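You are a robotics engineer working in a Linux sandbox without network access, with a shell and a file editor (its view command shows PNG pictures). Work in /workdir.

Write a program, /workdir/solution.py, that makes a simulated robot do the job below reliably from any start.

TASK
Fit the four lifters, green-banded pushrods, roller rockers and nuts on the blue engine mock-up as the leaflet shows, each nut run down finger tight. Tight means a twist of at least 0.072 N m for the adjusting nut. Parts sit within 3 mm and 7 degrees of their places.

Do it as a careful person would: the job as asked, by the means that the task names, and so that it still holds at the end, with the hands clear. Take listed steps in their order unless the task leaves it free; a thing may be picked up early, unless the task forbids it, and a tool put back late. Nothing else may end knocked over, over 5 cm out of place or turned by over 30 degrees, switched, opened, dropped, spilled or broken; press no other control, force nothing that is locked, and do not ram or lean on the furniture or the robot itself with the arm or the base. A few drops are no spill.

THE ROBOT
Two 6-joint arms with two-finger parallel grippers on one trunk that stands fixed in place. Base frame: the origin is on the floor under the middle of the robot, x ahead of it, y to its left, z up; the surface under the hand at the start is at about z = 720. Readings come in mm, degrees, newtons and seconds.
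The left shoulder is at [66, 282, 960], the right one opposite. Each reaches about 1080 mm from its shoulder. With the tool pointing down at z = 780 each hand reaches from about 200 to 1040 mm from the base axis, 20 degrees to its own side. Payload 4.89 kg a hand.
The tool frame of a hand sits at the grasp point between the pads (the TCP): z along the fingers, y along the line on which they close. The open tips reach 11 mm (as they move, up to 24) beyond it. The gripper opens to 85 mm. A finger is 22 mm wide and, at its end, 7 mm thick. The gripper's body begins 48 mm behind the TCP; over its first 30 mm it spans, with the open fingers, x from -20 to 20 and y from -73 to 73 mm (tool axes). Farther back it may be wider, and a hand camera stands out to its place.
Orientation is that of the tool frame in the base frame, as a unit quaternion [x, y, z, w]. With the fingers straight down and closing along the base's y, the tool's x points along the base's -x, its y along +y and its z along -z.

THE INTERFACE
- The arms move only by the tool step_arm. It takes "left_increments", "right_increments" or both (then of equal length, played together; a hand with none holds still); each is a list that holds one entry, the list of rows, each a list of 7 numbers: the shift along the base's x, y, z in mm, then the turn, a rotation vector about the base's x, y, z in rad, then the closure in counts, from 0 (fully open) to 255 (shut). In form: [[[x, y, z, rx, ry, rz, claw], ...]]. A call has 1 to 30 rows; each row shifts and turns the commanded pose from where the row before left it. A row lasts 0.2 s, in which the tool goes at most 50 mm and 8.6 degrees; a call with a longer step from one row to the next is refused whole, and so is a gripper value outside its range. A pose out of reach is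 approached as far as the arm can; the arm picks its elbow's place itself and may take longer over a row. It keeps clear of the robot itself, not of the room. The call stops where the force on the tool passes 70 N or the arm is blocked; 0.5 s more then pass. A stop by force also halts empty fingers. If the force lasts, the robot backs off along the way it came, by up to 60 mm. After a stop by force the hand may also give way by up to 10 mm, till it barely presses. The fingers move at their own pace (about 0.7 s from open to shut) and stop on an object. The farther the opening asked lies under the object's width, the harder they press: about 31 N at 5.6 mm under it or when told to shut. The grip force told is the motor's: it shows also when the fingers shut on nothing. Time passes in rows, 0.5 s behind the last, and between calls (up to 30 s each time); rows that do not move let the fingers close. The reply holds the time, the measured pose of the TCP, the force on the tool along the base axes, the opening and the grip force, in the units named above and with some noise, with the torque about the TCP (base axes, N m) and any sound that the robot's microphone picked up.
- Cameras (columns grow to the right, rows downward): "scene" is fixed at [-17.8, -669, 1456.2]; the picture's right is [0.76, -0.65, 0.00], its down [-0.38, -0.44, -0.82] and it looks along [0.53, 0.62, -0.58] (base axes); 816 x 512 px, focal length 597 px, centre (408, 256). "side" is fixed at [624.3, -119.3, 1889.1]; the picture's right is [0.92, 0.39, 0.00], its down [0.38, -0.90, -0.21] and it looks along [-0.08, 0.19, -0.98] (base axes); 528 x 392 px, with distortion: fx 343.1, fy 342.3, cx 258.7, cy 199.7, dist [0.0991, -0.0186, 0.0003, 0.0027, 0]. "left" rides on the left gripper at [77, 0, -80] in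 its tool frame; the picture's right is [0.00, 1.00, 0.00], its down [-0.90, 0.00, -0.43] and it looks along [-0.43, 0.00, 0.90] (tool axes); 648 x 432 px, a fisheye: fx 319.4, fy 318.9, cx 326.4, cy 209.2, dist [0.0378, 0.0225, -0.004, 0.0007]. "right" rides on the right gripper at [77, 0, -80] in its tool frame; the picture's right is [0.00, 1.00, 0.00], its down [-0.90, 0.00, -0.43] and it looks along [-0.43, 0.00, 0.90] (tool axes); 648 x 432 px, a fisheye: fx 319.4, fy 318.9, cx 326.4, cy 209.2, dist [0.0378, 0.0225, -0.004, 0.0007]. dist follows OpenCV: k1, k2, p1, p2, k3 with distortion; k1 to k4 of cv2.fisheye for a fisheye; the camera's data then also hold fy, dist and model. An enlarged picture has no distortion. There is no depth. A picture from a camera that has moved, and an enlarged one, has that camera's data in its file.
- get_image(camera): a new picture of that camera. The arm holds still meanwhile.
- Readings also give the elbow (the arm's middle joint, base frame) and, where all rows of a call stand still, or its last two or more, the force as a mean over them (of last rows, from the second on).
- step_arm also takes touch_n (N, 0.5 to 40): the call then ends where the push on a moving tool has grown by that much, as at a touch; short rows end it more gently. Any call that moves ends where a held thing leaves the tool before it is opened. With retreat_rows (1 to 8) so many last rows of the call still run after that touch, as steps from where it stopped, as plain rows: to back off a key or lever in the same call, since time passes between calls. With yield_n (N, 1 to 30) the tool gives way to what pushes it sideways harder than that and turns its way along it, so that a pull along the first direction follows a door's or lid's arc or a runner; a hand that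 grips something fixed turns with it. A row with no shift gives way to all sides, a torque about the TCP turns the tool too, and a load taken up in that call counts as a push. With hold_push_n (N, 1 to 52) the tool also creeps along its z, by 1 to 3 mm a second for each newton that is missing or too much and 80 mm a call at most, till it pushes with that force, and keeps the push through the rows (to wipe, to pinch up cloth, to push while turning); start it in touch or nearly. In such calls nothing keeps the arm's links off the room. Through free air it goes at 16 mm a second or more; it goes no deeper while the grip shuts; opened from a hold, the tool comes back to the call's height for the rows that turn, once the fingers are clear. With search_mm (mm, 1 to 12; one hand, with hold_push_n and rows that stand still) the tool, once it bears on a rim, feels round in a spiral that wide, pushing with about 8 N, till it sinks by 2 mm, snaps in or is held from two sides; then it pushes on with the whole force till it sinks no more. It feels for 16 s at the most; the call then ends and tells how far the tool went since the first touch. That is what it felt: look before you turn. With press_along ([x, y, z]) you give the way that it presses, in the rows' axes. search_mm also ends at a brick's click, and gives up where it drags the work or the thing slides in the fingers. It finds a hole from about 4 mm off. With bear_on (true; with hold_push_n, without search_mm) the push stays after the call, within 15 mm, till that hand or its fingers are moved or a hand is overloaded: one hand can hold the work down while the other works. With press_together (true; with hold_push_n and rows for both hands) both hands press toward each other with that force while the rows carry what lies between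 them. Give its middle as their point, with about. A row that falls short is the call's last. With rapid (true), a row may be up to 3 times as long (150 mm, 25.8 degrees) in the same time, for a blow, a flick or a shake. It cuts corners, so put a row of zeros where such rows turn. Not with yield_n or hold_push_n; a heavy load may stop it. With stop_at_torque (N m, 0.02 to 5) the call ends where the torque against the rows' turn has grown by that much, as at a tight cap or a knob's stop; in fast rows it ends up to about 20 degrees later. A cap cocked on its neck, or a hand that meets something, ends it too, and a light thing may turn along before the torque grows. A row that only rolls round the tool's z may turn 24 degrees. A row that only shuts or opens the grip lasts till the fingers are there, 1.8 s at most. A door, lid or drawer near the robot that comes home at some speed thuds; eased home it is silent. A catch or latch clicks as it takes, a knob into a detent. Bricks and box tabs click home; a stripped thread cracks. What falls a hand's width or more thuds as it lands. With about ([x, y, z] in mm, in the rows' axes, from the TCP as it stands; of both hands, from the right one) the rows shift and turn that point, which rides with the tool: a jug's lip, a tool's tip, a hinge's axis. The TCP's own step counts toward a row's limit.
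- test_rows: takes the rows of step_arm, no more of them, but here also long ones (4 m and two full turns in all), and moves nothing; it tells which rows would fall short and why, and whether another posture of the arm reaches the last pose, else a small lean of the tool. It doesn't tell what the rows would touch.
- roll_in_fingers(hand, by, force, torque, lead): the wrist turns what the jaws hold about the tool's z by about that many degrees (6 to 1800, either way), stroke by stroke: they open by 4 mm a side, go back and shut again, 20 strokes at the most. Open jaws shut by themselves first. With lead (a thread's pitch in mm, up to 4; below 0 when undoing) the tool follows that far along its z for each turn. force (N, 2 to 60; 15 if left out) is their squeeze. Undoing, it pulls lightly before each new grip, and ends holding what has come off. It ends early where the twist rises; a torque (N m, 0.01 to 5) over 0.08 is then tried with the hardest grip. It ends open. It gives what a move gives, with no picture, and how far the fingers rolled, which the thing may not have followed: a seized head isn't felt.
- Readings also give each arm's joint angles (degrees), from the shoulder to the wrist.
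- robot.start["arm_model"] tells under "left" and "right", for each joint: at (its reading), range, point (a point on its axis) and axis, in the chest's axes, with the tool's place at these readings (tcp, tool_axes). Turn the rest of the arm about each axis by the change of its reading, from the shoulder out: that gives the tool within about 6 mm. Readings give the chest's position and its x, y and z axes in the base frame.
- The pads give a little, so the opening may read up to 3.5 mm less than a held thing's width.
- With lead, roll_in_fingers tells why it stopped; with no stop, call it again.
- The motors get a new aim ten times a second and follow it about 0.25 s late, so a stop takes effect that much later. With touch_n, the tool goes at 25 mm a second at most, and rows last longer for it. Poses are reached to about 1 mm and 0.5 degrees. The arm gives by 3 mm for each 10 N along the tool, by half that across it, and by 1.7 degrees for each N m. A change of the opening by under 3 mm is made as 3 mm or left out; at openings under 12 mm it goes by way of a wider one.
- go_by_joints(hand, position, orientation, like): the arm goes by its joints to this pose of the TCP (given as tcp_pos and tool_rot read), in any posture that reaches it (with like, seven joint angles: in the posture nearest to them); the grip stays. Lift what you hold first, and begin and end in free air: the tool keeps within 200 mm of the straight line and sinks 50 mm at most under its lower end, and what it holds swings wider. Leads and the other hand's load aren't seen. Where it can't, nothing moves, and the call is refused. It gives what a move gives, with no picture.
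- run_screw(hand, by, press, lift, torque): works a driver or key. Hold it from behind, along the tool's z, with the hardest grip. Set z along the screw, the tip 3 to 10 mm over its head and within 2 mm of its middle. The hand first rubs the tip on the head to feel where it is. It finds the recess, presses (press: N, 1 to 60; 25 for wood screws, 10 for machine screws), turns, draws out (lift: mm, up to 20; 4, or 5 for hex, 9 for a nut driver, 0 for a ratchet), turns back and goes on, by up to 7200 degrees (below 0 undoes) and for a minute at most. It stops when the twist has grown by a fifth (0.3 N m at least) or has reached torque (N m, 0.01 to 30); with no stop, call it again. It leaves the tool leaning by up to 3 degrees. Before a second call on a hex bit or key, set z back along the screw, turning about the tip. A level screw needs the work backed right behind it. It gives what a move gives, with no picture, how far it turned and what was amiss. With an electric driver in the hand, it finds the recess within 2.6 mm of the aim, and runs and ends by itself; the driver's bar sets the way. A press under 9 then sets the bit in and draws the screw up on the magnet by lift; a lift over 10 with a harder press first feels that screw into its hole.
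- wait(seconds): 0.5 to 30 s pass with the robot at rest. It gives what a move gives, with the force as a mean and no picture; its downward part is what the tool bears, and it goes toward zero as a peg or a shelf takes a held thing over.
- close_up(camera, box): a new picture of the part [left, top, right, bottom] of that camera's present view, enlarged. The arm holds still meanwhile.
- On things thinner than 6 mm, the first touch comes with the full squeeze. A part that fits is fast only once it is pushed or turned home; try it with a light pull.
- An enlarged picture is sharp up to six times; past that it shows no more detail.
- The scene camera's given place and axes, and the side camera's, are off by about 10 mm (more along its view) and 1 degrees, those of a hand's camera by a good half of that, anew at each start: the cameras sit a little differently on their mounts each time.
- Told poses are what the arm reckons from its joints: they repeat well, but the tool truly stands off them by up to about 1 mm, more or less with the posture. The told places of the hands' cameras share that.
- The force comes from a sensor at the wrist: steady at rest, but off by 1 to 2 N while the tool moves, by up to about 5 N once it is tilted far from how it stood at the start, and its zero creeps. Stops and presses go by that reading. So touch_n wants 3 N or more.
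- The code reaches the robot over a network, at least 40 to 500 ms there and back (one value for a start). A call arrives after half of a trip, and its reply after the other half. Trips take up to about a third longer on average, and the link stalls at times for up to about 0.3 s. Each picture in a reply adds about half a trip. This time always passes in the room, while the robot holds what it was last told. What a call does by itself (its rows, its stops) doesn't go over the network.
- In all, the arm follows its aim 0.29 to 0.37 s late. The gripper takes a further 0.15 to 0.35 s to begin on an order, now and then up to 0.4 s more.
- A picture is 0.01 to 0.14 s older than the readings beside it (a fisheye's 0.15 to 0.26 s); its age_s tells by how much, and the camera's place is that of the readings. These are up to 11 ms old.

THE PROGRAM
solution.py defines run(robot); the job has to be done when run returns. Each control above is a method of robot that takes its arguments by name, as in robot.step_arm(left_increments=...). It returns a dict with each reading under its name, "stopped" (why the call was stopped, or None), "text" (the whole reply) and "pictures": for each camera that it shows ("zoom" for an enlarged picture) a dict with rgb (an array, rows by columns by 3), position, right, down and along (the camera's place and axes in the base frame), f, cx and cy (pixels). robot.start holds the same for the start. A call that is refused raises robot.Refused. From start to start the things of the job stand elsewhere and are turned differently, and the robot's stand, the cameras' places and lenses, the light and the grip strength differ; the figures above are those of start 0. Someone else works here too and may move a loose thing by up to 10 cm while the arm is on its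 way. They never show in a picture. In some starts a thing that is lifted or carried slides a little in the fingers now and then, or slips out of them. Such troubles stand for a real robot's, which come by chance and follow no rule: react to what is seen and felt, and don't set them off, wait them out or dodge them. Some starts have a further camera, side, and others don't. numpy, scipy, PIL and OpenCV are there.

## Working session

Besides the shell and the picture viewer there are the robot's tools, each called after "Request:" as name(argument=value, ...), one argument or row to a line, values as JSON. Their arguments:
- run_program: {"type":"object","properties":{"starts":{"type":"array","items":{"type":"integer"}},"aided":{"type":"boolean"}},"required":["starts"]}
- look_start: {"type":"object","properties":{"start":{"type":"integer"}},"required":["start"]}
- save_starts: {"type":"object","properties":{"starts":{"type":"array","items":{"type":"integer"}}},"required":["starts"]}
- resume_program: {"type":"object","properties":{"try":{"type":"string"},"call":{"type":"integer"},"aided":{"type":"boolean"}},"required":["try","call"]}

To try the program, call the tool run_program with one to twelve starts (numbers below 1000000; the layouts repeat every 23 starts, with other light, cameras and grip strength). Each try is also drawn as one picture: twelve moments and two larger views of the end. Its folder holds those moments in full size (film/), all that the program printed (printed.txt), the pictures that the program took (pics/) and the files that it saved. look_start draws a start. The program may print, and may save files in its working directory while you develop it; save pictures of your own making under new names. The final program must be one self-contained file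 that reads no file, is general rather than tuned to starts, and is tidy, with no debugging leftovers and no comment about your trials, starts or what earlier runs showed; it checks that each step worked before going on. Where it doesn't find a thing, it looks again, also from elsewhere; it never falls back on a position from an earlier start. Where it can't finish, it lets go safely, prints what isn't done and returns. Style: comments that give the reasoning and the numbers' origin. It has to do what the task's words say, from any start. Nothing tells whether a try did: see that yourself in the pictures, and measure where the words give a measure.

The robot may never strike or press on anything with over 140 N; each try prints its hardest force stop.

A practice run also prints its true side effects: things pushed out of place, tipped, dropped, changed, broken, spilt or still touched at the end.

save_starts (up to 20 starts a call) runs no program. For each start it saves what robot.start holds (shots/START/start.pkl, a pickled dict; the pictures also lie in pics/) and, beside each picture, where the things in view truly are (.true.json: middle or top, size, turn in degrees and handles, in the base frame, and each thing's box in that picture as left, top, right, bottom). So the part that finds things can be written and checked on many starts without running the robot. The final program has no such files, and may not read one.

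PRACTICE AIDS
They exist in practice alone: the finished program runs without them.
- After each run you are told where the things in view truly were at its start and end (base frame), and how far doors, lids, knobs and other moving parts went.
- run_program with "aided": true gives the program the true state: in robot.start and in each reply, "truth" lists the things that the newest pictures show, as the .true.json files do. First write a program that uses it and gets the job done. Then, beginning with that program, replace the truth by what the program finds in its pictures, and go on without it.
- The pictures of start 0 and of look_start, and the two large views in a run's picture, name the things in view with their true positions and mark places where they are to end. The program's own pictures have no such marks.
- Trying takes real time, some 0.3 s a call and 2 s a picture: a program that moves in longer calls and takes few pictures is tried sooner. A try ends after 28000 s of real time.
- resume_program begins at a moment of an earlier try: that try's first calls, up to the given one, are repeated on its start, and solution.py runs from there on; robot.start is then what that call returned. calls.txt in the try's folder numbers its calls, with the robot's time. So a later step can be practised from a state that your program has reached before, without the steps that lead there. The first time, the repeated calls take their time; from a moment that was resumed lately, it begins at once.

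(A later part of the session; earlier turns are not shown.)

```bash
cd /workdir && cat src/*.py > solution.py && cat src/m_job.py
```

```text
# ------------------------------------------------------------------------------------- the job

# The directions from which a camera may look at something.
DIRECTIONS = np.vstack([Z] + [unit(ring(np.tan(np.radians(lean)), 1, 12)) for lean in (12, 24, 36, 48, 62)])
# Camera places in the engine's frame for the left hand (mirrored for the right), each with a roll.
# Those for calibrating differ widely in roll and tilt: that tells the camera's seat from the
# engine's place. Those for the survey list the middles of the patches of bench that they picture.
ENGINE_EYES = [((-210, 0, 440), 0), ((-90, 160, 490), -60), ((30, 30, 540), -90), ((-40, 0, 540), 0),
               ((-90, -160, 490), 60), ((130, 60, 520), 90)]
BESIDE, BEYOND = [(-70, 270), (130, 270)], [(-50, 470), (130, 470)]
SURVEY_EYES = [((-170, 80, 450), 0, [(-120, 0), (-100, 220)]), ((-90, 270, 420), 0, BESIDE),
               ((30, 440, 400), -60, BESIDE + BEYOND), ((170, 290, 420), 60, BESIDE + BEYOND),
               ((170, 90, 490), 90, [(180, 0), (180, 220)])]


def count_through(items, test):
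    """How many items there are up to and including the last one that passes the test."""
    return max((k + 1 for k, item in enumerate(items) if test(item)), default=0)


class Job:
    """Looks, plans and acts, one part at a time."""

    def __init__(self, robot):
        self.robot, self.scene = robot, None
        self.arms = [Arm(robot, side) for side in ("left", "right")]
        self.holding = None  # the move under way, from the grip until the release
        self.held = None  # meanwhile, the part's frame in the tool's
        self.is_stale = True  # whether the bench has to be surveyed (again)
        self.setbacks = []  # (arm, place) of each part that an arm did not get on with
        self.failed = []  # the tool poses of the grips and releases that went wrong

    def other(self, arm):
        return self.arms[arm is self.arms[0]]

    # ----- getting about

    def planner(self, arm, load=(), but=()):
        other = self.other(arm)
        room = Room(self.scene.solids(but) + arm_solids(other.side, other.angles))
        return Planner(arm.side, room, round(arm.gap), load)

    def go(self, arm, goal, load=(), but=(), midway=None):
        """Takes the hand to a pose, by feel where it is tight. `midway` is called shortly before."""
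        planner = self.planner(arm, load, but)
        out, back = planner.way_out(arm.aim) or [arm.aim], planner.way_out(goal)
        way = back and planner.clearance(goal) > -5 and planner.route(out[-1], back[-1])
        if not way:
            raise Trouble(f"there is no free way for the {arm.side} arm")
        poses = planner.paced(way)
        narrow = count_through(poses, lambda tool: planner.clearance(tool) < 7)
        arm.creep(out[1:] + poses[:narrow], 12)
        # Midway is where the hand last dips below the top of the engine's head, 235 mm up.
        high = max(narrow, count_through(poses, lambda tool: not midway or tool[2, 3] > BENCH_Z + 235))
        arm.travel(poses[narrow:high])
        if midway:
            midway()
        arm.travel(poses[high:])
        # Rows are relative, so the reckoned aim can drift from the robot's. Here, at rest in free
        # air, the reading is within 1 mm of the true aim; going only part way averages that out.
        arm.aim = between(arm.aim, arm.tool, 0.6)
        arm.creep(back[-2::-1], 6)

    def park(self, arm):
        if norm((arm.rest - arm.tool)[:3, 3]) > 10:
            self.go(arm, arm.rest)

    # ----- looking

    def aim_camera(self, arm, point, eyes, roll=None):
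        """Takes the camera to the best place in reach among (cost, eye) pairs; tells if it did."""
        options = []
        for (cost, eye), degrees in itertools.product(eyes, range(-180, 180, 30)):
            # The point is put 8 degrees above the picture's middle, away from the fingers.
            camera = aimed(eye, point - eye, (self.scene.engine @ turn(Z, degrees))[:3, 1]) @ turn(X, -8)
            tool = camera @ inverse(HAND_CAMERA @ arm.mount)
            angles = posture(arm.side, tool, 3)
            if angles is not None:
                effort = 0.2 * norm(angles - arm.angles) if roll is None else 0.5 * abs(degrees - roll)
                options.append((cost + effort, tool))
        if options and not self.holding:
            self.park(self.other(arm))
        planner = self.planner(arm)
        opened = Planner(arm.side, planner.room, 85)
        tools = (tool for _, tool in sorted(options, key=lambda option: option[0]) if opened.clearance(tool, 26) > 25)
        for tool in itertools.islice(tools, 3):
            with contextlib.suppress(Trouble):
                self.go(arm, tool)
                arm.set_gap(85)
                return True
        return False

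    def look_from(self, arm, eye, roll, points, width):
        """Pictures of points from about a place, all in the engine's frame; none if out of reach."""
        eye, points = carry(self.scene.engine, eye), carry(self.scene.engine, points)
        wanted, far = unit(unit(eye - points).mean(0)), norm(eye - points).mean()
        middle = eye - far * wanted
        eyes = [(3 * angle(way, wanted), middle + far * way) for way in (wanted, *DIRECTIONS)
                if angle(way, wanted) < 30]
        return [arm.picture(point, width) for point in points] if self.aim_camera(arm, middle, eyes, roll) else []

    def look_closely(self, arm, things, width, count, along=0 * Z):
        """Pictures of things from well apart, from where little hides them, and maybe along an axis."""
        middle = np.mean([thing.middle for thing in things], 0)
        marks = np.vstack([carry(thing.frame, thing.kind.shape.points[::3]) for thing in things])
        screens, views = self.scene.screens(things), []
        if self.holding:
            screens += placed(self.holding.arm.tool, hand_solids(self.holding.arm.gap))
        covered = np.array([hidden(middle + 400 * way, marks, screens).mean() for way in DIRECTIONS])
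        for _ in range(count):
            apart = [min([angle(way, view.eye - middle) for view in views] + [45]) for way in DIRECTIONS]
            eyes = [(250 * (share - abs(way @ along)) - 2.5 * degrees + abs(angle(way, Z) - 26) + far / 5,
                     middle + far * way)
                    for way, share, degrees in zip(DIRECTIONS, covered, apart) for far in (220, 290, 370, 460)
                    if degrees > 10 and share < covered.min() + 0.5]
            if self.aim_camera(arm, middle, eyes):
                views.append(arm.picture(middle, width))
        return views

    def find_engine(self):
        """Finds the engine roughly by its colour; then each hand measures it and its own camera."""
        cameras = self.robot.start["pictures"]
        frame, area = find_blue_engine([View(picture) for picture in cameras.values()])
        if area < 15000:  # square mm; the block shows about three times that
            for arm in self.arms:
                arm.travel(arm.line(shift(z=max(0, arm.rest[2, 3] - arm.aim[2, 3])) @ arm.aim, 12))
                arm.travel(arm.line(arm.rest, 12))
            frame, area = find_blue_engine([View(arm.call("get_image", camera=name)["pictures"][name])
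                                            for name in cameras])
        if area < 8000:
            raise Trouble("the blue engine is not to be seen")
        self.scene = Scene(frame)
        for arm in sorted(self.arms, key=lambda arm: norm((arm.rest - frame)[:3, 3])):
            sign = 1 if arm.side == "left" else -1
            views = [view for (x, y, z), roll in ENGINE_EYES
                     for view in self.look_from(arm, (x, sign * y, z), sign * roll, [(5, 0, 210)], 300)]
            sightings = [(view, engine_in(view, self.scene.engine)) for view in views]
            sightings = [pair for pair in sightings if pair[1] is not None]
            if len(sightings) >= 3:
                arm.mount, arm.engine = calibrate(sightings)
                self.scene.engine = between(self.able_arms()[0].engine, self.able_arms()[-1].engine, 0.5)
        if not self.able_arms():
            raise Trouble("neither hand's camera could measure the engine")

    def able_arms(self):
        return [arm for arm in self.arms if arm.engine is not None]

    def nearest_arm(self):
        return min(self.able_arms(), key=lambda arm: norm((arm.rest - self.scene.engine)[:3, 3]))

    def inspect(self, arm, kind, stations):
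        """Looks at some stations, and sees at all four whether the topmost part sits in its place.

        Whatever is not as expected gets a look of its own before it is believed. Gives the pictures.
        """
        scene = self.scene
        views = self.look_closely(arm, [scene.at(kind, y) for y in stations], 280, 3)
        things = [scene.at(kind, y) for y in STATIONS]
        things += [scene.at(under, y) for under in STEPS[:STEPS.index(kind)][-1:] for y in scene.open_stations(kind)]
        for thing in things:
            depth = scene.depth_in_seat(thing, views, arm.engine)
            if (depth is None) == (thing in scene.things) or thing.is_tight and depth < kind.run - 2.5:
                closer = self.look_closely(arm, [thing], thing.kind.field, 4)
                if len(closer) > 1:
                    scene.revise(thing, scene.depth_in_seat(thing, closer, arm.engine))
                    self.is_stale |= thing not in scene.things
        return views

    def survey(self, kind):
        """Pictures the engine and the bench round it; while something is missing, also from elsewhere."""
        views = self.inspect(self.nearest_arm(), kind, STATIONS)
        for jitter in (0, 45):
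            for sign, (eye, roll, patches) in itertools.product((1, -1), SURVEY_EYES):
                eye = np.multiply(eye, (1, sign, 1)) + RANDOM.normal(0, jitter, 3) * (1, 1, 0)
                for arm in self.able_arms()[::sign]:
                    pictures = self.look_from(arm, eye, sign * roll, [(x, sign * y, 0) for x, y in patches], 330)
                    views += pictures
                    if pictures:
                        break
            self.scene.take_stock(views)
            if self.scene.is_complete():
                break
        self.is_stale = False

    def glance(self, arm, point, width=450):
        """A picture that bears out that nothing round a point has been moved since it was found."""
        view = arm.picture(point, width)
        moved = self.scene.moved_thing(view)
        if moved:
            raise Trouble(f"a {moved.kind.name} is no longer where it was seen")
        return view

    # ----- deciding

    def grip_planner(self, arm, thing):
        return GripPlanner(self.scene, arm, self.other(arm), thing, self.failed)

    def easiest(self, things):
        """The arm and the part that promise least trouble."""
        def effort(pair):
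            arm, thing = pair
            planner = self.grip_planner(arm, thing)
            move, far = planner.direct(thing.frame), norm(thing.middle - arm.rest[:3, 3])
            setbacks = sum(used is arm and norm(place - thing.middle) < 20 for used, place in self.setbacks)
            cost = move.cost if move else far / 100 + (20 if planner.proper_takes(thing.frame) else 30)
            return cost + 12 * setbacks

        return min(itertools.product(self.able_arms(), things), key=effort)

    def choose(self, arm, thing, is_due=True):
        """The best move: to the engine, else to a spot from which it can go there, else into the open."""
        planner, stopgaps = self.grip_planner(arm, thing), []
        move = is_due and planner.direct(thing.frame)
        if move:
            return move
        onward = [planner] + [self.grip_planner(other, thing) for other in self.able_arms() if other is not arm]
        for move in itertools.islice(planner.relays(thing.frame), 40):
            if any(next_planner.direct(move.put.frames[0]) for next_planner in onward):
                return move
            stopgaps.append(move)
        return cheapest(stopgaps)

    def examine(self, arm, thing, looks=3):
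        """Measures a part from close by, and sees that its neighbours are still in their places."""
        views = self.look_closely(arm, [thing], thing.kind.field, looks)
        if len(views) < 2:
            raise Trouble(f"the {arm.side} camera can't get near the {thing.kind.name}")
        if not self.scene.measure(thing, views):
            self.scene.mirages.append(thing)
            raise Trouble(f"no {thing.kind.name} is where one was seen")
        self.glance(arm, thing.middle)

    def plan(self, arm, thing):
        """Measures a part and finds a move that helps with it; or None.

        Each setback with a part that no proper grip reaches lets a tighter pinch pass. Once both
        arms have had their turn, the part that fences it in is laid aside instead.
        """
        tries = sum(norm(place - thing.middle) < 20 for _, place in self.setbacks)
        self.setbacks.append((arm, thing.middle))  # it counts if the part is found here again
        self.examine(arm, thing, 5 if tries else 3)
        move, fence = self.choose(arm, thing), self.scene.neighbour(thing)
        if not move and fence and tries > 1:
            self.examine(arm, fence)
            move = self.choose(arm, fence, is_due=False)
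        return move or self.grip_planner(arm, thing).rescue(3.5 + tries ** 2)

    # ----- handling a part

    def take(self, move):
        """Grips the part and lifts it clear; gives its frame in the tool's."""
        arm, thing, berth, name = move.arm, move.thing, move.take, move.thing.kind.name
        grasp, *_, lifted = [frame @ move.grip.tool for frame in berth.frames]
        arm.set_gap(berth.gap)
        self.go(arm, shift(*berth.away) @ grasp, midway=lambda: self.glance(arm, thing.middle))
        # A last look shows if it is still there, and takes out the arm's error in this posture.
        view = self.glance(arm, carry(grasp, 18 * Z), 170)
        error, score = thing.kind.shape.offset(view, thing.frame, self.scene.screens([thing]))
        if score > 0.5 and norm(error) > 3:  # more than the arm and the camera can be off together
            raise Trouble(f"the {name} has shifted")
        error *= score > 0.5
        # The height is corrected only a little: the tips end just above the bench or a thin part.
        goal = shift(*error[:2], np.clip(error[2], -0.5, 0.5 if move.grip.width < 20 else 3)) @ grasp
        goal = goal @ shift(z=thing.kind.extra_bite)
        # A touch within the last 6 mm is what the part lies on, and only wants easing off.
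        if arm.feel(shift(*berth.away / 8) @ goal):
            raise Trouble(f"the fingers met something on the way to the {name}")
        if arm.feel(goal):
            arm.slide(shift(*berth.away / 80) @ arm.aim)
        else:
            arm.trim(goal)
        arm.set_gap(0)
        gap = arm.gap
        if gap < 5 or abs(gap - move.grip.width + 1) > move.grip.slack:  # the pads give a little
            arm.set_gap(berth.gap)
            raise Trouble(f"the fingers shut to {gap:.1f} mm, which is not on the {name}")
        self.holding, self.held = move, inverse(arm.tool) @ shift(*error) @ berth.frames[0]
        arm.creep(arm.line(lifted @ inverse(grasp) @ arm.aim, 4), 15)
        return self.held

    def check_hold(self, move):
        if move.arm.gap < 5:  # the thinnest part, a rod, is 8 mm across
            raise Trouble(f"the {move.thing.kind.name} has slipped out of the fingers")

    def in_hand(self, move, held, is_doubted):
        """The part's frame in the tool's: it may have slid or swivelled between the pads.

        The hand's own camera shows if it has, but judges depth too poorly to tell how. For that
        the other hand comes and looks.
        """
        arm, thing, nominal = move.arm, move.thing, inverse(move.grip.tool)
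        kind, other = thing.kind, self.other(arm)

        def squared(frame):  # the pads centre the part and set it square to them
            axis = int(abs(nominal[1, 2]) < 0.5) + 1
            was, now = (np.degrees(np.arctan2(f[0, axis], f[2, axis])) for f in (nominal, frame))
            return pose((frame[0, 3], nominal[1, 3], frame[2, 3]), (turn(Y, now - was) @ nominal)[:3, :3])

        thing.frame = arm.tool @ squared(held)
        views = [arm.picture(carry(arm.tool, 15 * Z + held[:3, 3] / 2), kind.field)]
        error, score = max((kind.shape.offset(views[0], thing.frame @ about, ()) for about in kind.turns[:4]),
                           key=lambda pair: pair[1])
        if score > 0.4 and norm(error) < 1.5 and not is_doubted:
            return squared(inverse(arm.tool) @ shift(*error) @ thing.frame)
        for view in self.look_closely(other, [thing], kind.field, 2 * (other in self.able_arms()), arm.tool[:3, 1]):
            view.frame = arm.engine @ inverse(other.engine) @ view.frame  # as the holding arm reckons
            view.fingers += placed(arm.tool, hand_solids(arm.gap))
            views.append(view)
        self.park(other)
        pads = shift(z=fingertip(move.grip.width) - 6)
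        guesses = [arm.tool @ pads @ shift(x, 0, z) @ turn(Y, swivel) @ inverse(pads) @ squared(held) @ about
                   for x, z, swivel in lattice(range(-18, 19, 6), range(-18, 31, 6), [0, -4, 4, -10, 10, -22, 22])
                   for about in kind.turns[:3:2]]
        frame, score = kind.shape.fit(views, guesses, self.scene.screens([thing]), 4, (1, 1, 1, 0.01, 1, 0.01),
                                      arm.tool[:3, :3])
        return squared(inverse(arm.tool) @ frame if score > 0.3 and len(views) > 1 else held)

    def bring(self, move, held):
        """Carries the part to where its way in begins."""
        load = placed(held, move.thing.kind.solids)
        self.go(move.arm, move.put.frames[-1] @ move.grip.tool, load, [move.thing])
        self.check_hold(move)

    def leave(self, move):
        """Lets go and draws the hand back."""
        move.arm.set_gap(max(move.put.gap, move.arm.gap + 5))
        self.holding = None
        move.arm.creep(move.arm.line(shift(*move.put.away) @ move.arm.aim, 4), 12)

    def set_down(self, move, held):
        """Lowers the part onto its spot till it touches, and lets go."""
        self.bring(move, held)
        tool = move.put.frames[0] @ inverse(held)
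        if move.arm.feel(shift(z=-4) @ tool):
            move.arm.slide(shift(z=0.5) @ move.arm.aim)
        move.thing.frame = move.arm.tool @ held
        self.leave(move)

    def insert(self, move, held):
        """Lowers the part into its place by feel, and lets go only once it is down."""
        arm, thing, kind = move.arm, move.thing, move.thing.kind
        self.bring(move, held)
        for attempt in range(3):
            held = self.held = self.in_hand(move, held, attempt > 0)
            release, down, *_, above = [frame @ inverse(held) for frame in move.put.frames]
            if min(map(self.planner(arm, but=[thing]).clearance, (release, down, above))) < -2:
                raise Trouble(f"the {kind.name} has slid too far in the fingers")
            arm.creep(arm.line(above, 3), 8)
            arm.trim(shift(z=kind.entry) @ down)
            arm.feel(shift(z=-2 - (arm.tool - down)[2, 3]) @ arm.aim)
            self.check_hold(move)
            # What has caught on a rim is pressed lightly, then felt in. A rod would only swivel.
            for options in [] if kind is GREEN_ROD else [{}, {"search_mm": 5}]:
                if (arm.tool - down)[2, 3] > 4:
                    arm.press_down(**options)
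                    self.check_hold(move)
            if (arm.tool - down)[2, 3] < max(4, kind.entry / 4):
                if kind is GREEN_ROD:  # it went in upright, and is now leant into its guide fork
                    arm.travel(arm.line(shift(z=0.5) @ release @ inverse(down) @ arm.aim, 4))
                thing.station = move.station
                self.scene.revise(thing, 0)
                self.leave(move)
                return
            arm.slide(shift(z=(above - arm.aim)[2, 3]) @ arm.aim)
        raise Trouble(f"the {kind.name} did not go down into its place")

    def tighten(self, arm, nut):
        """Runs a nut down from straight above until the twist rises, and tries that twist again."""
        top = arm.engine @ shift(y=nut.station) @ NUT.seat
        # The tips end 2 mm up the hexagon, and so stay 4 mm above the rocker at the end.
        tools = [top @ turn(Z, yaw) @ DOWN @ shift(z=-9 - fingertip(17)) for yaw in range(0, 360, 30)]
        tools = [tool for tool in tools  # the wrist needs room for its strokes
                 if all(posture(arm.side, tool @ turn(Z, degrees)) is not None for degrees in (-70, 0, 70))]
        if not tools:
            raise Trouble("the nut is out of reach from above")
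        tool = shift(z=nut.frame[2, 3] - top[2, 3]) @ min(tools, key=lambda tool: abs(posture(arm.side, tool)[5]))
        self.park(self.other(arm))
        self.go(arm, shift(z=35) @ tool)
        arm.set_gap(27)
        arm.trim(shift(z=16) @ tool)
        if arm.feel(shift(z=-16) @ arm.aim):
            raise Trouble("the fingers met something beside the nut")
        for _ in range(6):
            # 0.12 N m is well over the 0.072 asked for, yet no more than fingers give. The lead
            # is that of a rocker stud's thread, 24 turns to the inch.
            degrees, is_stopped = arm.roll(by=1200, force=15, torque=0.12, lead=1.06)
            if is_stopped and degrees < 60:
                nut.is_tight = True
                break
        nut.frame = self.scene.engine @ shift(y=nut.station, z=-NUT.run) @ NUT.seat
        arm.slide(shift(z=40) @ arm.aim)
        if not nut.is_tight:
            raise Trouble("the nut did not come tight")

    # ----- the steps of the leaflet

    def fit(self, arm, thing):
        """Fits a part, if need be by way of a better place to take it from."""
        for _ in range(4):
            move = self.plan(arm, thing)
            if not move:
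                return
            self.failed += [berth.frames[0] @ move.grip.tool for berth in (move.take, move.put)]
            held = self.take(move)
            (self.set_down if move.station is None else self.insert)(move, held)
            del self.failed[-2:]  # it went well
            if move.station is not None:
                self.setbacks.clear()
                self.inspect(arm, thing.kind, [move.station])
                return
            arm, _ = self.easiest([thing])

    def advance(self, kind):
        """Does the next thing that a step needs."""
        if self.is_stale:
            self.survey(kind)
            return
        slack = [nut for nut in self.scene.fitted(NUT) if not nut.is_tight]
        if slack:
            self.tighten(self.nearest_arm(), slack[0])
            self.inspect(self.nearest_arm(), NUT, [slack[0].station])
        elif self.scene.loose(kind):
            self.fit(*self.easiest(self.scene.loose(kind)))
        else:
            self.scene.mirages.clear()  # one of them may have been real after all
            raise Trouble(f"no more {kind.name}s are to be seen")

    def recover(self):
        """Puts back what a hand still holds. After that, nothing is taken to be where it was."""
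        move, self.is_stale = self.holding, True
        if move and move.arm.gap > 5:
            with contextlib.suppress(Trouble):
                self.set_down(move._replace(put=move.take), self.held)
        if self.holding:
            self.scene.revise(move.thing, None)
            self.holding = None
            if move.arm.gap > 5:  # it can't go back, so it is lowered onto whatever is below
                move.arm.feel(shift(z=BENCH_Z - move.arm.aim[2, 3]) @ move.arm.aim)
            move.arm.set_gap(move.arm.gap + 6)

    def assemble(self):
        """Works through the leaflet's steps, till twenty rounds in a row have brought nothing."""
        self.find_engine()
        best, idle = 0, 0
        while any(map(self.scene.lacking, STEPS)):
            try:
                self.advance(next(filter(self.scene.lacking, STEPS)))
            except Trouble as trouble:
                print(f"Trying again, as {trouble}.")
                with contextlib.suppress(Trouble):
                    self.recover()
            best, idle = (self.scene.progress(), 0) if self.scene.progress() > best else (best, idle + 1)
            if idle == 20:
                raise Trouble("it makes no more headway")


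def run(robot):
    """Does the job, says how it went, and takes the hands clear."""
    job = Job(robot)
    try:
        job.assemble()
        print("All sixteen parts are fitted, and the nuts are tight.")
    except Trouble as trouble:
        counts = [job.scene.lacking(kind) if job.scene else len(STATIONS) for kind in STEPS]
        print(f"Giving up, as {trouble}. Not done: "
              + ", ".join(f"{count} {kind.name}(s)" for count, kind in zip(counts, STEPS) if count))
    if job.scene:
        for arm in job.arms * 2:  # twice, in case one arm barred the other's way
            with contextlib.suppress(Trouble):
                job.park(arm)
```

```bash
cd /workdir && cat src/l_plan.py && cat src/d_scene.py
```

```text
# ------------------------------------------------------------------------------ choosing a grip

# Where the hand takes or leaves a part: the part's frames from there out to free air, the opening
# of the empty hand and its shift out to free air, a mark for how tight it all is, and how the part
# lies while the fingers are open.
Berth = namedtuple("Berth", "frames gap away cost lies")
# A part's move by one arm; without a station it is only set down in a better place.
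Move = namedtuple("Move", "arm thing grip take put station cost")


class GripPlanner:
    """Finds how one arm can take one part and put it somewhere, while the other arm rests."""

    TIGHT, ROOMY = 1.2, 12.0  # the least clearance allowed, and that beyond which more is no gain

    def __init__(self, scene, arm, other, thing, failed):
        self.scene, self.arm, self.thing, self.kind = scene, arm, thing, thing.kind
        self.solids = scene.solids([thing]) + arm_solids(other.side, posture(other.side, other.rest))
        self.room, self.fittings = Room(self.solids), {}
        self.failed = failed  # tool poses at which something went wrong

    def repeats(self, tool):
        """How often something has gone wrong at about this pose."""
        return sum(norm((tool - failed)[:3, 3]) < 12 and turned(tool, failed) < 20 for failed in self.failed)

    def strain(self, grip, frame):
        """A mark for a hand that leans far, closes at a slant or is stretched out; None if it can't."""
        tool = frame @ grip.tool
        angles = posture(self.arm.side, tool, 4) if tool[2, 2] < 0.1 else None
        if angles is None:
            return None
        reserve = np.minimum(angles - JOINT_LOW, JOINT_HIGH - angles)
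        cramp = max(0, 50 - angles[2]) / 12 + max(0, 15 - reserve.min()) / 8
        return (angle(tool[:3, 2], -Z) / 55) ** 3 + 8 * tool[2, 1] ** 2 + cramp + 4 * self.repeats(tool)

    def berth(self, grip, frames):
        """How the hand can hold the part along these frames and leave it at the first; or None."""
        strain = self.strain(grip, frames[0])
        if strain is None:
            return None

        def tightness(gap, tools):  # infinite where the hand does not fit
            planner, cost = Planner(self.arm.side, self.room, gap), 0.0
            for tool in tools:
                clearance = planner.clearance(tool, self.ROOMY)
                if clearance < self.TIGHT or posture(self.arm.side, tool, 2) is None:
                    return np.inf
                cost += 8 / clearance / len(tools)
            return cost

        tool, options = frames[0] @ grip.tool, []
        # The fingers stand 2.5 to 6.5 mm off the part: more forgives errors, less fits between things.
        gaps = list(itertools.takewhile(lambda gap: tightness(gap, [tool]) < np.inf,
                                        (min(grip.width + extra, 85) for extra in (5, 8, 13))))
        carried = tightness(grip.width, [frame @ grip.tool for frame in frames]) if gaps else np.inf
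        if carried == np.inf:
            return None
        # The open fingers can leave in any direction across the line on which they close.
        back, up = -tool[:3, 2], unit(Z - tool[2, 1] * tool[:3, 1])
        itself = Room(placed(frames[0], self.kind.solids))
        for gap, way in itertools.product(gaps, [back, up] if angle(back, up) > 15 else [back]):
            tools = [shift(*far * way) @ tool for far in (0, 10, 25, 48)]
            spare = [itself.clearance(hand_cloud(gap, ()), tool, 8) for tool in tools]
            if min(spare) > 2:
                cost = strain + carried + tightness(gap, tools) + 8 / min(spare)
                options.append(Berth(frames, gap, 48 * way, cost, frames[0]) if cost < np.inf else None)
        return cheapest(options)

    def lifts(self, frame):
        """The shifts by which the part itself comes free: straight up, or else at a slant."""
        room = Room(self.scene.solids(self.scene.holders(self.thing)))
        start = min(0, room.clearance(skin(self.kind), frame))
        ways = [Z, *unit(ring(0.6, 1, 8)), *unit(ring(2, 1, 8))] if self.kind.is_steady else [Z]
        free = [[shift(*far * way) for far in (0, 12, 25, 45)] for way in ways if all(
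            room.clearance(skin(self.kind), shift(*far * way) @ frame) > least
            for far, least in ((6, start - 1), (12, start - 1), (25, start - 0.5), (45, 0)))]
        return free[:1] if free and free[0][1][2, 3] == 12 else free[:3]

    def takes(self, frame, grips):
        """The grips in reach on a part that lies so, with its frame turned to suit: best first."""
        if len(self.kind.turns) > 1 and abs(frame[2, 2]) < 0.99:
            frame = aimed(frame[:3, 3], frame[:3, 2], Z)  # so that one turn closes level
        options = [(self.strain(grip, frame @ way), grip, frame @ way) for way in self.kind.turns
                   for grip in grips if (frame @ way @ grip.tool)[2, 2] < -0.3]
        return sorted(((strain + grip.cost, grip, turned_frame) for strain, grip, turned_frame in options
                       if strain is not None), key=lambda option: option[0])

    def fitting(self, grip):
        """The berth at the first open station that has one for this grip, and that station."""
        if id(grip) not in self.fittings:
            for y in self.scene.open_stations(self.kind):
                way = [self.arm.engine @ shift(y=y) @ frame for frame in self.kind.way]
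                put = cheapest(self.berth(grip, [frame @ about for frame in way])
                               for about in self.kind.turns[:24])
                self.fittings[id(grip)] = put, y
                if put:
                    break
        return self.fittings[id(grip)]

    def direct(self, frame):
        """The best move straight to the engine if the part lies so, or None."""
        lifts, moves = self.lifts(frame), []
        for _, grip, start in self.takes(frame, [grip for grip in self.kind.grips if grip.final]):
            if id(grip) in self.fittings and not self.fitting(grip)[0]:
                continue
            take = cheapest(self.berth(grip, [step @ start for step in lift]) for lift in lifts)
            put, station = self.fitting(grip) if take else (None, None)
            if put:
                moves.append(Move(self.arm, self.thing, grip, take, put, station, grip.cost + take.cost + put.cost))
                if len(moves) == 40:
                    break
        moves.sort(key=lambda move: move.cost)
        return next((move for move in moves[:9:3] if self.is_open(move.grip, move.take)), None)

    def spots(self):
        """A few roomy places to set a part down, on the bench or on one of the engine's boards."""
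        points = [carry(self.scene.engine, lattice(np.arange(-110, 220, 10), np.arange(-420, 420, 10), [0]))]
        points += [carry(board.frame, lattice(np.arange(-90, 91, 10), np.arange(-30, 31, 10), board.kind.middle[2:]))
                   for board in self.scene.loose(PEG_BOARD)]
        points += [carry(board.frame, lattice([-5], [-25, 0, 25], [30])) for board in self.scene.loose(STAND)]
        points = np.vstack(points)
        # A ball 70 mm across has to fit there, and the room at the hand's height counts as well.
        around = (points[:, None] + np.vstack([ring(36, 4, 12), ring(20, 4, 8), [4 * Z]])).reshape(-1, 3)
        points = points[self.room.distances(around).min(0).reshape(len(points), -1).min(1) > 3]
        roominess = sum(np.minimum(self.room.distances(points + z * Z).min(0) / z, 1) for z in (40, 80, 160))
        # Within 100 mm of the bench's edge, a part that slipped might end on the floor. Over
        # 700 mm from the shoulder, the hand can't lean all ways.
        edge = np.maximum(-70 - carry(inverse(self.scene.engine), points)[:, 0], 0)
        far = np.maximum(norm((points - mirrored(self.arm.side, pose(ARM_BASE))[:3, 3])[:, :2]) - 700, 0)
        spots = []
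        for point in points[np.argsort(edge / 60 + far / 400 - roominess)]:
            if len(spots) < 8 and all(norm(point - spot) > 70 for spot in spots):
                if posture(self.arm.side, pose(point) @ DOWN) is not None:
                    spots.append(point)
        return spots

    def is_open(self, grip, take):
        """Whether the empty hand can get to a berth, and the full one away from it."""
        side, load = self.arm.side, placed(inverse(grip.tool), self.kind.solids)
        empty = Planner(side, Room(self.solids + placed(take.lies, self.kind.solids)), take.gap)
        return (empty.way_out(shift(*take.away) @ take.frames[0] @ grip.tool)
                and Planner(side, self.room, grip.width, load).way_out(take.frames[-1] @ grip.tool))

    def pinches(self):
        """Makeshift grips, with their berths, on a part that no proper grip reaches: best first.

        The hand may come at any turn, lean, and stand off to one side: the closing fingers turn
        the part and push it to their middle. The roomiest of many random poses are refined.
        """
        thing = self.thing
        room, points = Room(self.solids + thing.solids), carry(thing.frame, skin(self.kind).points)
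        is_tall = self.kind is not ROCKER and abs(thing.frame[2, 2]) > 0.8
        anchor = points[points[:, 2] > points[:, 2].max() - 20].mean(0) if is_tall else thing.middle
        narrowest = self.kind.grips[0].width

        def tool_at(x):
            yaw, slant, tilt, across, aside, depth = x
            tool = pose(anchor) @ turn(Z, yaw) @ turn(X, slant) @ turn(Y, tilt) @ DOWN
            return tool @ shift(across, aside, depth - fingertip(25))

        def span(tool):  # of the part between the pads
            local = carry(inverse(tool), points)
            ys = local[(np.abs(local[:, 0]) < 11) & (local[:, 2] < fingertip(25)), 1]
            return ys.min(), ys.max()

        def spares(x, gap):  # the room round each piece of the hand, while it is open and as it shuts
            tool = tool_at(x)
            opened = Planner(self.arm.side, room, gap).gaps(tool, 8, is_bold=True)
            if opened is None:
                return None
            for cloud in (hand_cloud(narrowest, ()), hand_cloud((gap + narrowest) // 2, ())):
                closing = self.room.gaps(cloud, tool, 8) + cloud.radii[cloud.starts]
                opened[:len(closing)] = np.minimum(opened[:len(closing)], closing)
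            return opened

        def drawbacks(x, gap):  # how far it is from a square grip 9 mm deep with 7 mm of room all round
            result, gaps = np.full(40, 0.0), spares(x, gap)
            result[:5] = (x[1:] - (0, 0, 0, 0, 9)) / (14, 120, 7, 14, 5)
            if gaps is None:
                return result + 99
            result[-len(gaps):] = np.maximum(7 - gaps, 0) ** 2 / 12
            return result

        def limits(gap):
            aside = 1 if is_tall else min(18, (gap - narrowest) / 2)
            return np.array([(-360, -20, -75, -8, -aside, 2), (720, 20, 75, 8, aside, 12)])

        starts, found = {}, []
        for gap in narrowest + RANDOM.choice([6, 10, 18, 32, 46][:2 if is_tall else 5], 1500):
            x = RANDOM.uniform(*limits(gap)) * (1 / 3, 1, 1, 1, 0.5, 0.3) + (120, 0, 0, 0, 0, 2)
            mark, sort = norm(drawbacks(x, gap)), (x[0] // 30, round(x[2] / 50))
            if mark < starts.get(sort, [np.inf])[0]:
                starts[sort] = mark, x, gap
        for _, x, gap in sorted(starts.values(), key=lambda start: start[0])[:16]:
            best = least_squares(drawbacks, x, bounds=limits(gap), args=[gap], max_nfev=30, xtol=1e-4)
            if drawbacks(best.x, gap)[0] < 50 and spares(best.x, gap).min() > self.TIGHT:
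                tool = tool_at(best.x)
                frame = shift(*-np.mean(span(tool)) * tool[:3, 1]) @ thing.frame
                found.append((Grip(inverse(frame) @ tool, round(np.ptp(span(tool))), 15, False, 85),
                              Berth([frame, shift(z=3) @ frame], gap, 0 * Z, best.cost + 4 * self.repeats(tool),
                                    thing.frame)))
        return sorted(found, key=lambda pinch: pinch[1].cost)

    def set_downs(self, takes, rests):
        """Moves that set the part down on a free spot, from (grip, berth) pairs and ways to rest."""
        for rest, spot in itertools.product(rests, self.spots() if takes else []):
            moves = []
            for yaw, about in itertools.product(range(0, 360, 30), self.kind.turns[:24:12]):
                frame = pose(spot) @ turn(Z, yaw) @ rest @ about
                if self.room.clearance(skin(self.kind), shift(z=6) @ frame) < 4:
                    continue
                puts = ((grip, take, self.berth(grip, [shift(z=z) @ frame for z in (0, 0, 15, 40)]))
                        for grip, take in takes)
                moves += [Move(self.arm, self.thing, grip, take, put, None, grip.cost + take.cost + put.cost)
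                          for grip, take, put in itertools.islice((p for p in puts if p[2]), 1)]
            yield from sorted(moves, key=lambda move: move.cost)[:8]

    def proper_takes(self, frame):
        """The proper grips that reach the part if it lies so, each with its best berth: best first."""
        lifts, takes = self.lifts(frame), {}
        for _, grip, start in self.takes(frame, self.kind.grips):
            take = cheapest(self.berth(grip, [step @ start for step in lift]) for lift in lifts)
            if take and (id(grip) not in takes or take.cost < takes[id(grip)][1].cost):
                takes[id(grip)] = grip, take
        takes = sorted(takes.values(), key=lambda pair: pair[0].cost + pair[1].cost)[:30]
        return takes if any(self.is_open(*take) for take in takes[:3]) else []

    def relays(self, frame):
        """Moves with a proper grip that set the part down, the more useful ways to rest first."""
        moves = self.set_downs(self.proper_takes(frame), self.kind.rests)
        return (move for move in moves if self.is_open(move.grip, move.take))

    def rescue(self, dearest):
        """A move that sets the part down as it lies, but in the open and better turned; or None."""
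        takes = self.proper_takes(self.thing.frame)[:3] or [pinch for pinch in self.pinches()
                                                            if pinch[1].cost < dearest]
        for grip, take in takes:
            axes = pose(axes=take.frames[0][:3, :3])
            rest = shift(z=-carry(axes, skin(self.kind).points)[:, 2].min()) @ axes
            moves = list(itertools.islice(self.set_downs([(grip, take)], [rest]), 12))
            if moves and self.is_open(grip, take):
                return next((move for move in moves if self.direct(move.put.frames[0])
                             or any(self.relays(move.put.frames[0]))), moves[0])
        return None


# ---------------------------------------------------------------------------------- the bench

# The engine's frame lies on the bench under the middle of the row of studs; x runs from the
# lifter bores to the valves. Each station has a bore, a guide fork, a stud and a valve.
STATIONS = (76.0, 34.0, -34.0, -76.0)
BORE_X, BORE_TOP, VALVE_X, STUD_TOP = -53.0, 76.0, 31.0, 276.0
BLUE_BLOCK = [box((-80, -20), (-120, 120), (8, 66)), box((-23, 111), (-119, 119), (8, 150))]
HEAD = box((-22, 100), (-120, 120), (150, 224))
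# The plate, like the boards, is continued into the bench, so that it tells how deep a part is sunk in.
BASE_PLATE = box((-93, 122.5), (-145, 145), (-30, 8))
CAMSHAFT = Solid(shift(BORE_X, 0, 31) @ turn(X, 90), (15, 15, 133), True)
ENGINE = [BASE_PLATE, HEAD, CAMSHAFT, *BLUE_BLOCK, box((88, 100), (-120, 120), (224, 234))]
ENGINE += [box((-22, 100), (y - 6, y + 6), (224, 234)) for y in (-114, 114)]
ENGINE += [post(x, y, 7.5, (8, 14)) for x in (-82, 112) for y in (-134, 134)]
ENGINE += [box((-38, 10), (y - 33, y + 33), (222, 226)) for y in (-55, 55)]
ENGINE += [solid for y in STATIONS for solid in (post(BORE_X, y, 19, (60, BORE_TOP)),
                                                 post(0, y, 9, (225, 236)),
                                                 post(0, y, 5.3, (236, STUD_TOP)),
                                                 post(VALVE_X, y, 15, (215, 261)),
                                                 post(VALVE_X, y, 4, (261, 266)))]
BENCH = box((-172, 530), (-1500, 1500), (-60, 0))


def leaflet(x, ys, z, length):
    """A leaflet that leans back by 27 degrees, with the stand behind it."""
    return box((0, 120), ys, (0, length)).moved(shift(x, 0, z) @ turn(Y, 27))


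# What is fixed to the bench like the engine: the wall, the shelf with its sides, three leaflets,
# the oil pump on the right and the ignition tester with its leads on the left.
FIXTURES = [box((500, 900), (-1500, 1500), (0, 1500)),
            box((240, 500), (-231, 231), (168, 187)), leaflet(252, (-205, 205), 187, 305),
            box((249, 500), (-222, -203), (0, 170)), box((249, 500), (203, 222), (0, 170)),
            leaflet(238, (-950, -428), 0, 370), leaflet(245, (505, 1500), 0, 370),
            box((-20, 150), (-950, -595), (0, 130)), box((-172, 250), (-1500, -595), (0, 60)),
            box((0, 140), (448, 700), (0, 80)), box((-150, 0), (425, 700), (0, 25)),
            box((-140, 200), (650, 1500), (0, 250))]
```

```bash
cd /workdir && cat src/e_arm.py
```

```text
# ------------------------------------------------------------------------------------- moving

class Room:
    """The solids to keep clear of, stacked so that many distances are had at once."""

    def __init__(self, solids):
        frames = np.array([solid.frame for solid in solids])
        self.origins, self.axes = frames[:, None, :3, 3], frames[:, :3, :3]
        self.half = np.array([solid.half for solid in solids])[:, None]
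        self.is_round = np.array([solid.is_round for solid in solids])

    def distances(self, points, which=slice(None)):
        """Signed distances: a row for each solid, a column for each point."""
        q, is_round = np.abs((points - self.origins[which]) @ self.axes[which]), self.is_round[which]
        q[is_round, :, 0], q[is_round, :, 1] = np.hypot(q[is_round, :, 0], q[is_round, :, 1]), 0
        x, y, z = np.moveaxis(q - self.half[which], -1, 0)
        outside = np.sqrt(np.maximum(x, 0) ** 2 + np.maximum(y, 0) ** 2 + np.maximum(z, 0) ** 2)
        return outside + np.minimum(np.maximum(np.maximum(x, y), z), 0)

    def gaps(self, cloud, frame, enough):
        """How far each cluster of a cloud is from the solids; those far from them are skipped."""
        near = self.distances(carry(frame, cloud.middles)) - cloud.reaches < enough
        result = np.full(len(cloud.points), float(enough))
        if near.any():
            chosen = near.any(0)[cloud.cluster]
            fine = self.distances(carry(frame, cloud.points[chosen]), near.any(1))
            result[chosen] = np.minimum(fine.min(0) - cloud.radii[chosen], enough)
        return np.minimum.reduceat(result, cloud.starts)

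    def clearance(self, cloud, frame=np.eye(4), enough=15.0):
        return self.gaps(cloud, frame, enough).min()


class Cloud:
    """A moving body as clusters of balls, given as pairs (middle points, radius)."""

    def __init__(self, clusters):
        self.points = np.vstack([points for points, _ in clusters])
        self.cluster = np.repeat(np.arange(len(clusters)), [len(points) for points, _ in clusters])
        self.starts = np.searchsorted(self.cluster, np.arange(len(clusters)))
        self.radii = np.array([radius for _, radius in clusters], float)[self.cluster]
        self.middles = np.array([points.mean(0) for points, _ in clusters])
        self.reaches = np.array([norm(points - points.mean(0)).max() + radius
                                 for points, radius in clusters])


@functools.lru_cache(64)
def hand_cloud(gap, load):
    """The hand with what it holds. Behind the fingers the model is coarse and gets 2 mm more."""
    solids = hand_solids(gap)
    return Cloud([(solid.surface(6), 0) for solid in [*solids[:4], *load]]
                 + [(solid.surface(12), 2) for solid in solids[4:]])


def capsules(spans):
    return [Solid(aimed((a + b) / 2, b - a, (0.3, 0.5, 0.7)), (r, r, norm(b - a) / 2 + r), True)
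            for a, b, r in spans]


def arm_solids(side, angles):
    """An arm as the other one must keep clear of it."""
    hand = post(0, 0, 115, (-200, 40)).moved(link_frames(side, angles)[-1])
    return [hand, *capsules([(a, b, r + 15) for a, b, r in links(side, angles)])]


def between(a, b, share):
    """The pose at a share of the straight way from a to b."""
    return pose(a[:3, 3] + share * (b - a)[:3, 3], spin(share * swing(a, b)) @ a[:3, :3])


def cheapest(options):
    return min(filter(None, options), key=lambda option: option.cost, default=None)


WayOut = namedtuple("WayOut", "poses cost")


class Planner:
    """Finds free ways for one arm, with one opening and load, through one room."""

    MARGIN = 10.0  # kept on the way, as the arm lags behind its aim and rounds corners
    LEVERS = np.array([11, 11, 8, 5, 4, 2])  # about how many mm a degree of each joint moves

    def __init__(self, side, room, gap, load=()):
        self.side, self.room, self.hand = side, room, hand_cloud(gap, tuple(load))

    def tool(self, angles):
        return link_frames(self.side, angles)[-1]

    def gaps(self, tool, enough, is_bold=False):
        """How much room each piece of the hand and arm has; None if out of reach.

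        A bold reckoning leaves out the allowance for the hand's coarse model, and most of the arm's.
        """
        angles = posture(self.side, tool)
        if angles is None:
            return None
        spans, allowance = links(self.side, angles), 4 if is_bold else 8
        hand = self.room.gaps(self.hand, tool, enough) + is_bold * self.hand.radii[self.hand.starts]
        arm = Cloud([(np.linspace(a, b, int(norm(b - a) / 30) + 2), r + allowance) for a, b, r in spans[1:]])
        itself = Room(capsules(spans[:3])).clearance(self.hand, tool, enough + 15) - 15
        return np.concatenate([hand, self.room.gaps(arm, np.eye(4), enough), [itself]])

    def clearance(self, tool, enough=15.0):
        gaps = self.gaps(tool, enough)
        return -np.inf if gaps is None else gaps.min()

    def can_rise(self, tool):
        """Whether the way straight up, to above the engine, is free."""
        had = self.clearance(tool)
        return all(self.clearance(shift(z=rise) @ tool) > min(self.MARGIN, had - 0.7 + 0.05 * rise)
                   for rise in RANDOM.permutation(np.arange(10, BENCH_Z + 290 - tool[2, 3], 15)))

    def drawn_out(self, tool, pull):
        """The poses through which the hand goes if it is pulled one way while all things repel it.

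        Gives them with a mark for how tight it was, or None if the hand does not come free.
        """
        def nudged(tool, step):  # turns are about the hand's middle, and count in mm at its rim
            middle = carry(tool, -80 * Z)
            return pose(middle + step[:3], spin(step[3:] / 80)) @ shift(*-middle) @ tool

        poses, cost, least = [tool], 0.0, np.minimum(self.gaps(tool, 12) - 0.5, 1)
        for count in range(120):
            gaps, *probes = [self.gaps(nudged(poses[-1], step), 12) for step in 0.5 * np.eye(7, 6, -1)]
            is_stuck = count > 8 and norm((poses[-1] - poses[-8])[:3, 3]) + turned(poses[-1], poses[-8]) < 3
            if is_stuck or any(g is None for g in (gaps, *probes)) or np.any(gaps < least):
                break
            if count % 4 == 3 and self.can_rise(poses[-1]):
                return WayOut(poses, cost)
            slopes, weights = 2 * (np.array(probes) - gaps), 3 / np.maximum(gaps, 1)
            step = np.linalg.solve(np.eye(6) + slopes * weights @ slopes.T, pull + slopes * weights @ (12 - gaps))
            poses.append(nudged(poses[-1], step * min(0.7, 4 / norm(step))))
            cost += weights.max() ** 2
        return None

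    def way_out(self, tool):
        """Tool poses that lead from a tight place to one with the full margin; or None.

        A hand may start up to 9 mm inside the model, which is about what the allowances add to it.
        """
        poses = [tool]
        if not self.can_rise(tool):
            pulls = np.pad(5 * unit([Z, *ring(1, 0.4, 8)]), ((0, 0), (0, 3)))
            way = self.clearance(tool) > -9 and cheapest(self.drawn_out(tool, pull) for pull in pulls)
            if not way:
                return None
            poses = way.poses
        while -9 < self.clearance(poses[-1]) < self.MARGIN and poses[-1][2, 3] < BENCH_Z + 290:
            poses.append(shift(z=4) @ poses[-1])
        return poses

    def is_free(self, a, b, ends):
        """Whether the way between two postures keeps the margin, which shrinks near the ends."""
        count = int(norm((b - a) * self.LEVERS) / 10) + 2
        for angles in RANDOM.permutation(np.linspace(a, b, count + 1)[1:]):
            needed = min(self.MARGIN, *(had - 0.7 + 0.04 * norm((angles - end) * self.LEVERS)
                                        for end, had in ends))
            if self.clearance(self.tool(angles), self.MARGIN) < needed:
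                return False
        return True

    def route(self, start, goal, tries=500):
        """Postures that lead from one tool pose to another, or None.

        A tree of free moves grows from either end, mostly upward, until the two can be joined.
        """
        roots = [posture(self.side, tool) for tool in (start, goal)]
        if any(root is None for root in roots):
            return None
        ends = [(root, self.clearance(tool)) for root, tool in zip(roots, (start, goal))]
        if self.is_free(*roots, ends):
            return roots
        trees = [[[root]] for root in roots]
        for attempt in range(tries):
            mine, other = trees[attempt % 2], trees[1 - attempt % 2]
            branch = mine[-1 if attempt < 10 else RANDOM.integers(len(mine))]
            tool = self.tool(branch[-1])
            if attempt < 10:
                tool = shift(z=70) @ tool
            else:
                size = RANDOM.choice([0.15, 0.4, 1.0])
                way = RANDOM.normal(0, 40, 3) + RANDOM.random(2) @ [90 * Z, -90 * tool[:3, 2]]
                twist = RANDOM.normal(0, 0.25, 3) + RANDOM.normal(0, 0.6) * tool[:3, 2]
                tool = pose(tool[:3, 3] + size * way, spin(size * twist) @ tool[:3, :3])
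            angles = posture(self.side, tool)
            if angles is None or not self.is_free(branch[-1], angles, ends):
                continue
            mine.append(branch + [angles])
            highest = max(other, key=lambda way: self.tool(way[-1])[2, 3])
            nearest = min(other, key=lambda way: norm((way[-1] - angles) * self.LEVERS))
            for rest in [nearest] + [highest] * (highest is not nearest):
                if self.is_free(angles, rest[-1], ends):
                    way = mine[-1] + rest[::-1]
                    return self.shortened(way[::-1] if attempt % 2 else way, ends)
        return None

    def shortened(self, way, ends):
        """The way without the postures that can be skipped."""
        result, i = [way[0]], 0
        while i < len(way) - 1:
            i = next(j for j in range(len(way) - 1, i, -1)
                     if j == i + 1 or self.is_free(way[i], way[j], ends))
            result.append(way[i])
        return result

    def paced(self, way):
        """A tool pose for each row along the way: the less room there is, the shorter the row."""
        poses = [self.tool(way[0])]
        for a, b in zip(way, way[1:]):
            share = 0.0
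            while share < 1:
                # 42 mm and 7.8 degrees stay under the 50 mm and 8.6 degrees that a row may have.
                stride = np.clip(5 + 0.55 * self.clearance(poses[-1], 70), 6, 42)
                ahead = self.tool(a + (share + 0.001) * (b - a))
                moved, swung = norm((ahead - poses[-1])[:3, 3]), turned(ahead, poses[-1])
                rows = max((moved + 1.5 * swung) / stride, swung / 7.8, 1e-6)
                share = min(1.0, share + 0.001 / rows)
                poses.append(self.tool(a + share * (b - a)))
        return poses[1:]


class Arm:
    """One arm with its gripper and camera."""

    def __init__(self, robot, side):
        self.robot, self.side, self.reply = robot, side, robot.start
        self.mount = np.eye(4)  # how the camera truly sits, against where it is told to be
        self.engine = None  # the engine's frame as this arm reckons it
        self.aim = self.tool  # the commanded pose, from which rows count
        self.closure = 0
        self.rest = mirrored(side, shift(300, 600, 1230) @ DOWN)  # high up, outside its own shoulder

    def reading(self, name):
        return self.reply[f"{self.side}_{name}"]

    @property
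    def tool(self):
        return pose(self.reading("tcp_pos"), Rotation.from_quat(self.reading("tool_rot")).as_matrix())

    @property
    def gap(self):
        return self.reading("finger_gap")

    @property
    def angles(self):
        return np.delete(self.reading("joint angles"), 2)  # the third of the seven never turns

    def call(self, control, **arguments):
        try:
            return getattr(self.robot, control)(**arguments)
        except self.robot.Refused as refusal:
            raise Trouble(f"the robot refused {control}: {refusal}") from refusal

    def follow(self, poses, **options):
        """Plays a row for each pose. Gives why the robot stopped early, or None."""
        for first in range(0, len(poses), 30):
            batch = poses[first:first + 30]
            rows = [[*(b - a)[:3, 3].tolist(), *swing(a, b).tolist(), self.closure]
                    for a, b in zip([self.aim, *batch], batch)]
            self.reply = self.call("step_arm", **{f"{self.side}_increments": [rows]}, **options)
            self.aim, stopped = batch[-1], self.reply["stopped"]
            warnings = [key for key in self.reply if "out of reach" in key or "leant on" in key]
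            if stopped or warnings or "hold_push_n" in options:
                self.aim = self.tool
                if warnings:
                    raise Trouble(warnings[0])
                return stopped
        return None

    def travel(self, poses):
        stopped = self.follow(poses + poses[-1:] * 2)  # two still rows let the arm come to rest
        if stopped:
            raise Trouble(f"the {self.side} arm stopped on its way: {stopped}")

    def line(self, goal, stride):
        """Poses straight to a goal, a stride apart; a degree counts as 1.5 mm at the hand's rim."""
        count = int((norm((goal - self.aim)[:3, 3]) + 1.5 * turned(goal, self.aim)) / stride) + 1
        return [between(self.aim, goal, (k + 1) / count) for k in range(count)]

    def slide(self, goal):
        self.travel(self.line(goal, 7))

    def feel(self, goal, force=4):
        """Goes straight toward a pose till something is touched; 4 N is just over the noise."""
        return self.follow(self.line(goal, 3), touch_n=force)

    def creep(self, poses, force):
        """Goes slowly where nothing ought to be touched, and stops if something is."""
        stopped = self.follow(poses, touch_n=force)
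        if stopped:
            raise Trouble(f"the {self.side} hand stopped in a narrow place: {stopped}")

    def trim(self, goal):
        """Goes to a pose more exactly than the 1 or 2 mm that the arm manages, unless it touches."""
        self.slide(goal)
        force = np.array(self.reading("ft_force"))
        for _ in range(5):
            miss = (goal - self.tool)[:3, 3]
            if norm(miss) < 0.4 or norm(self.reading("ft_force") - force) > 2.5:  # the noise is 1 to 2 N
                break
            self.travel([shift(*0.7 * miss) @ self.aim])

    def press_down(self, **options):
        """Pushes down lightly for 2.4 s: enough for a chamfer to lead a part in, and 35 mm on."""
        self.follow([self.aim] * 12, hold_push_n=8, press_along=[0, 0, -1], **options)

    def set_gap(self, gap):
        closure = int(np.clip(round(3 * (85 - gap)), 0, 255))  # 255 counts span 85 mm
        if closure != self.closure or abs(gap - self.gap) > 3:
            self.closure = closure
            self.follow([self.aim])

    def roll(self, **options):
        """Turns what is between the fingers. Gives how far, and whether the twist stopped it."""
        self.reply = self.call("roll_in_fingers", hand=self.side, **options)
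        self.aim, self.closure = self.tool, round(3 * (85 - self.gap))
        return float(self.reply.get("fingers rolled", 0)), "twist" in (self.reply["stopped"] or "")

    def picture(self, point, width):
        """An enlarged picture that shows so many mm around a point."""
        camera = self.robot.start["pictures"][self.side]
        q = carry(inverse(self.tool @ HAND_CAMERA @ self.mount), point)
        middle = (camera["cx"], camera["cy"]) + camera["f"] * unit(q[:2]) * np.radians(angle(q, Z))
        # A box 100 pixels wide is enlarged about six times, past which it shows no more.
        half = np.clip(camera["f"] * np.arctan(width / 2 / norm(q)), 50, 200)
        middle = np.clip(middle, half, np.array(camera["rgb"].shape[1::-1]) - half)
        corners = [int(value) for value in (*(middle - half), *(middle + half))]
        view = View(self.call("close_up", camera=self.side, box=corners)["pictures"]["zoom"], self.mount)
        view.fingers = placed(self.tool, hand_solids(self.gap)[:10])
        return view
```

```bash
cd /workdir && cat dev/lg.sh; dev/lg.sh 033_start117 200 420 260
```

```text
#!/bin/bash
# lg.sh run t0 t1
sed -E 's/stopped in row [0-9]+ \((left|right) hand\): (the force ?o?|it sank an?d? ?)//; s/ extra the (left|right) tool went since the first touch:/ went /' /workdir/runs/$1/log.txt | awk -v a=$2 -v b=$3 '$1>=a && $1<=b' | cut -c1-${4:-150}
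217 p46 measure lifter True 3 0.88 -156,291,25 [err -0.5,-0.6,-1.0 tilt 0/0]
217 p47 choose left lifter st 76.0 cost 6.5 w 22 gaps 35 35 grip -10,0,34,0,150,0 lean 30>30 112cpu
254 p49  stop l 15 stopped in row 12 (left hand): the held th short -0.2,-0.0,0.4 at -150,298,105 F 1,0,0
254 p49 TROUBLE the left hand stopped in a narrow place: stopped in row 12 (left hand): the held thing left the tool; the commanded pose is now the measured one
256 p49  extra heard:thud, thud
331 p80 stock 21 pus78 peg54 pum77 pus90 red87 pus81 pus81 red80 pus76 roc80 roc74 roc71 roc66 nut82 nut80 lif80 nut78 lif77 nut76 lif64 lif37(-142,119,32)
391 p83 measure lifter True 3 0.89 145,251,26 [err -0.6,-0.8,-0.4 tilt 0/0]
391 p84 choose left lifter st 76.0 cost 7.1 w 22 gaps 35 35 grip -10,0,34,0,150,0 lean 30>30 244cpu
417 p86 TROUBLE a lifter is no longer where it was seen
```

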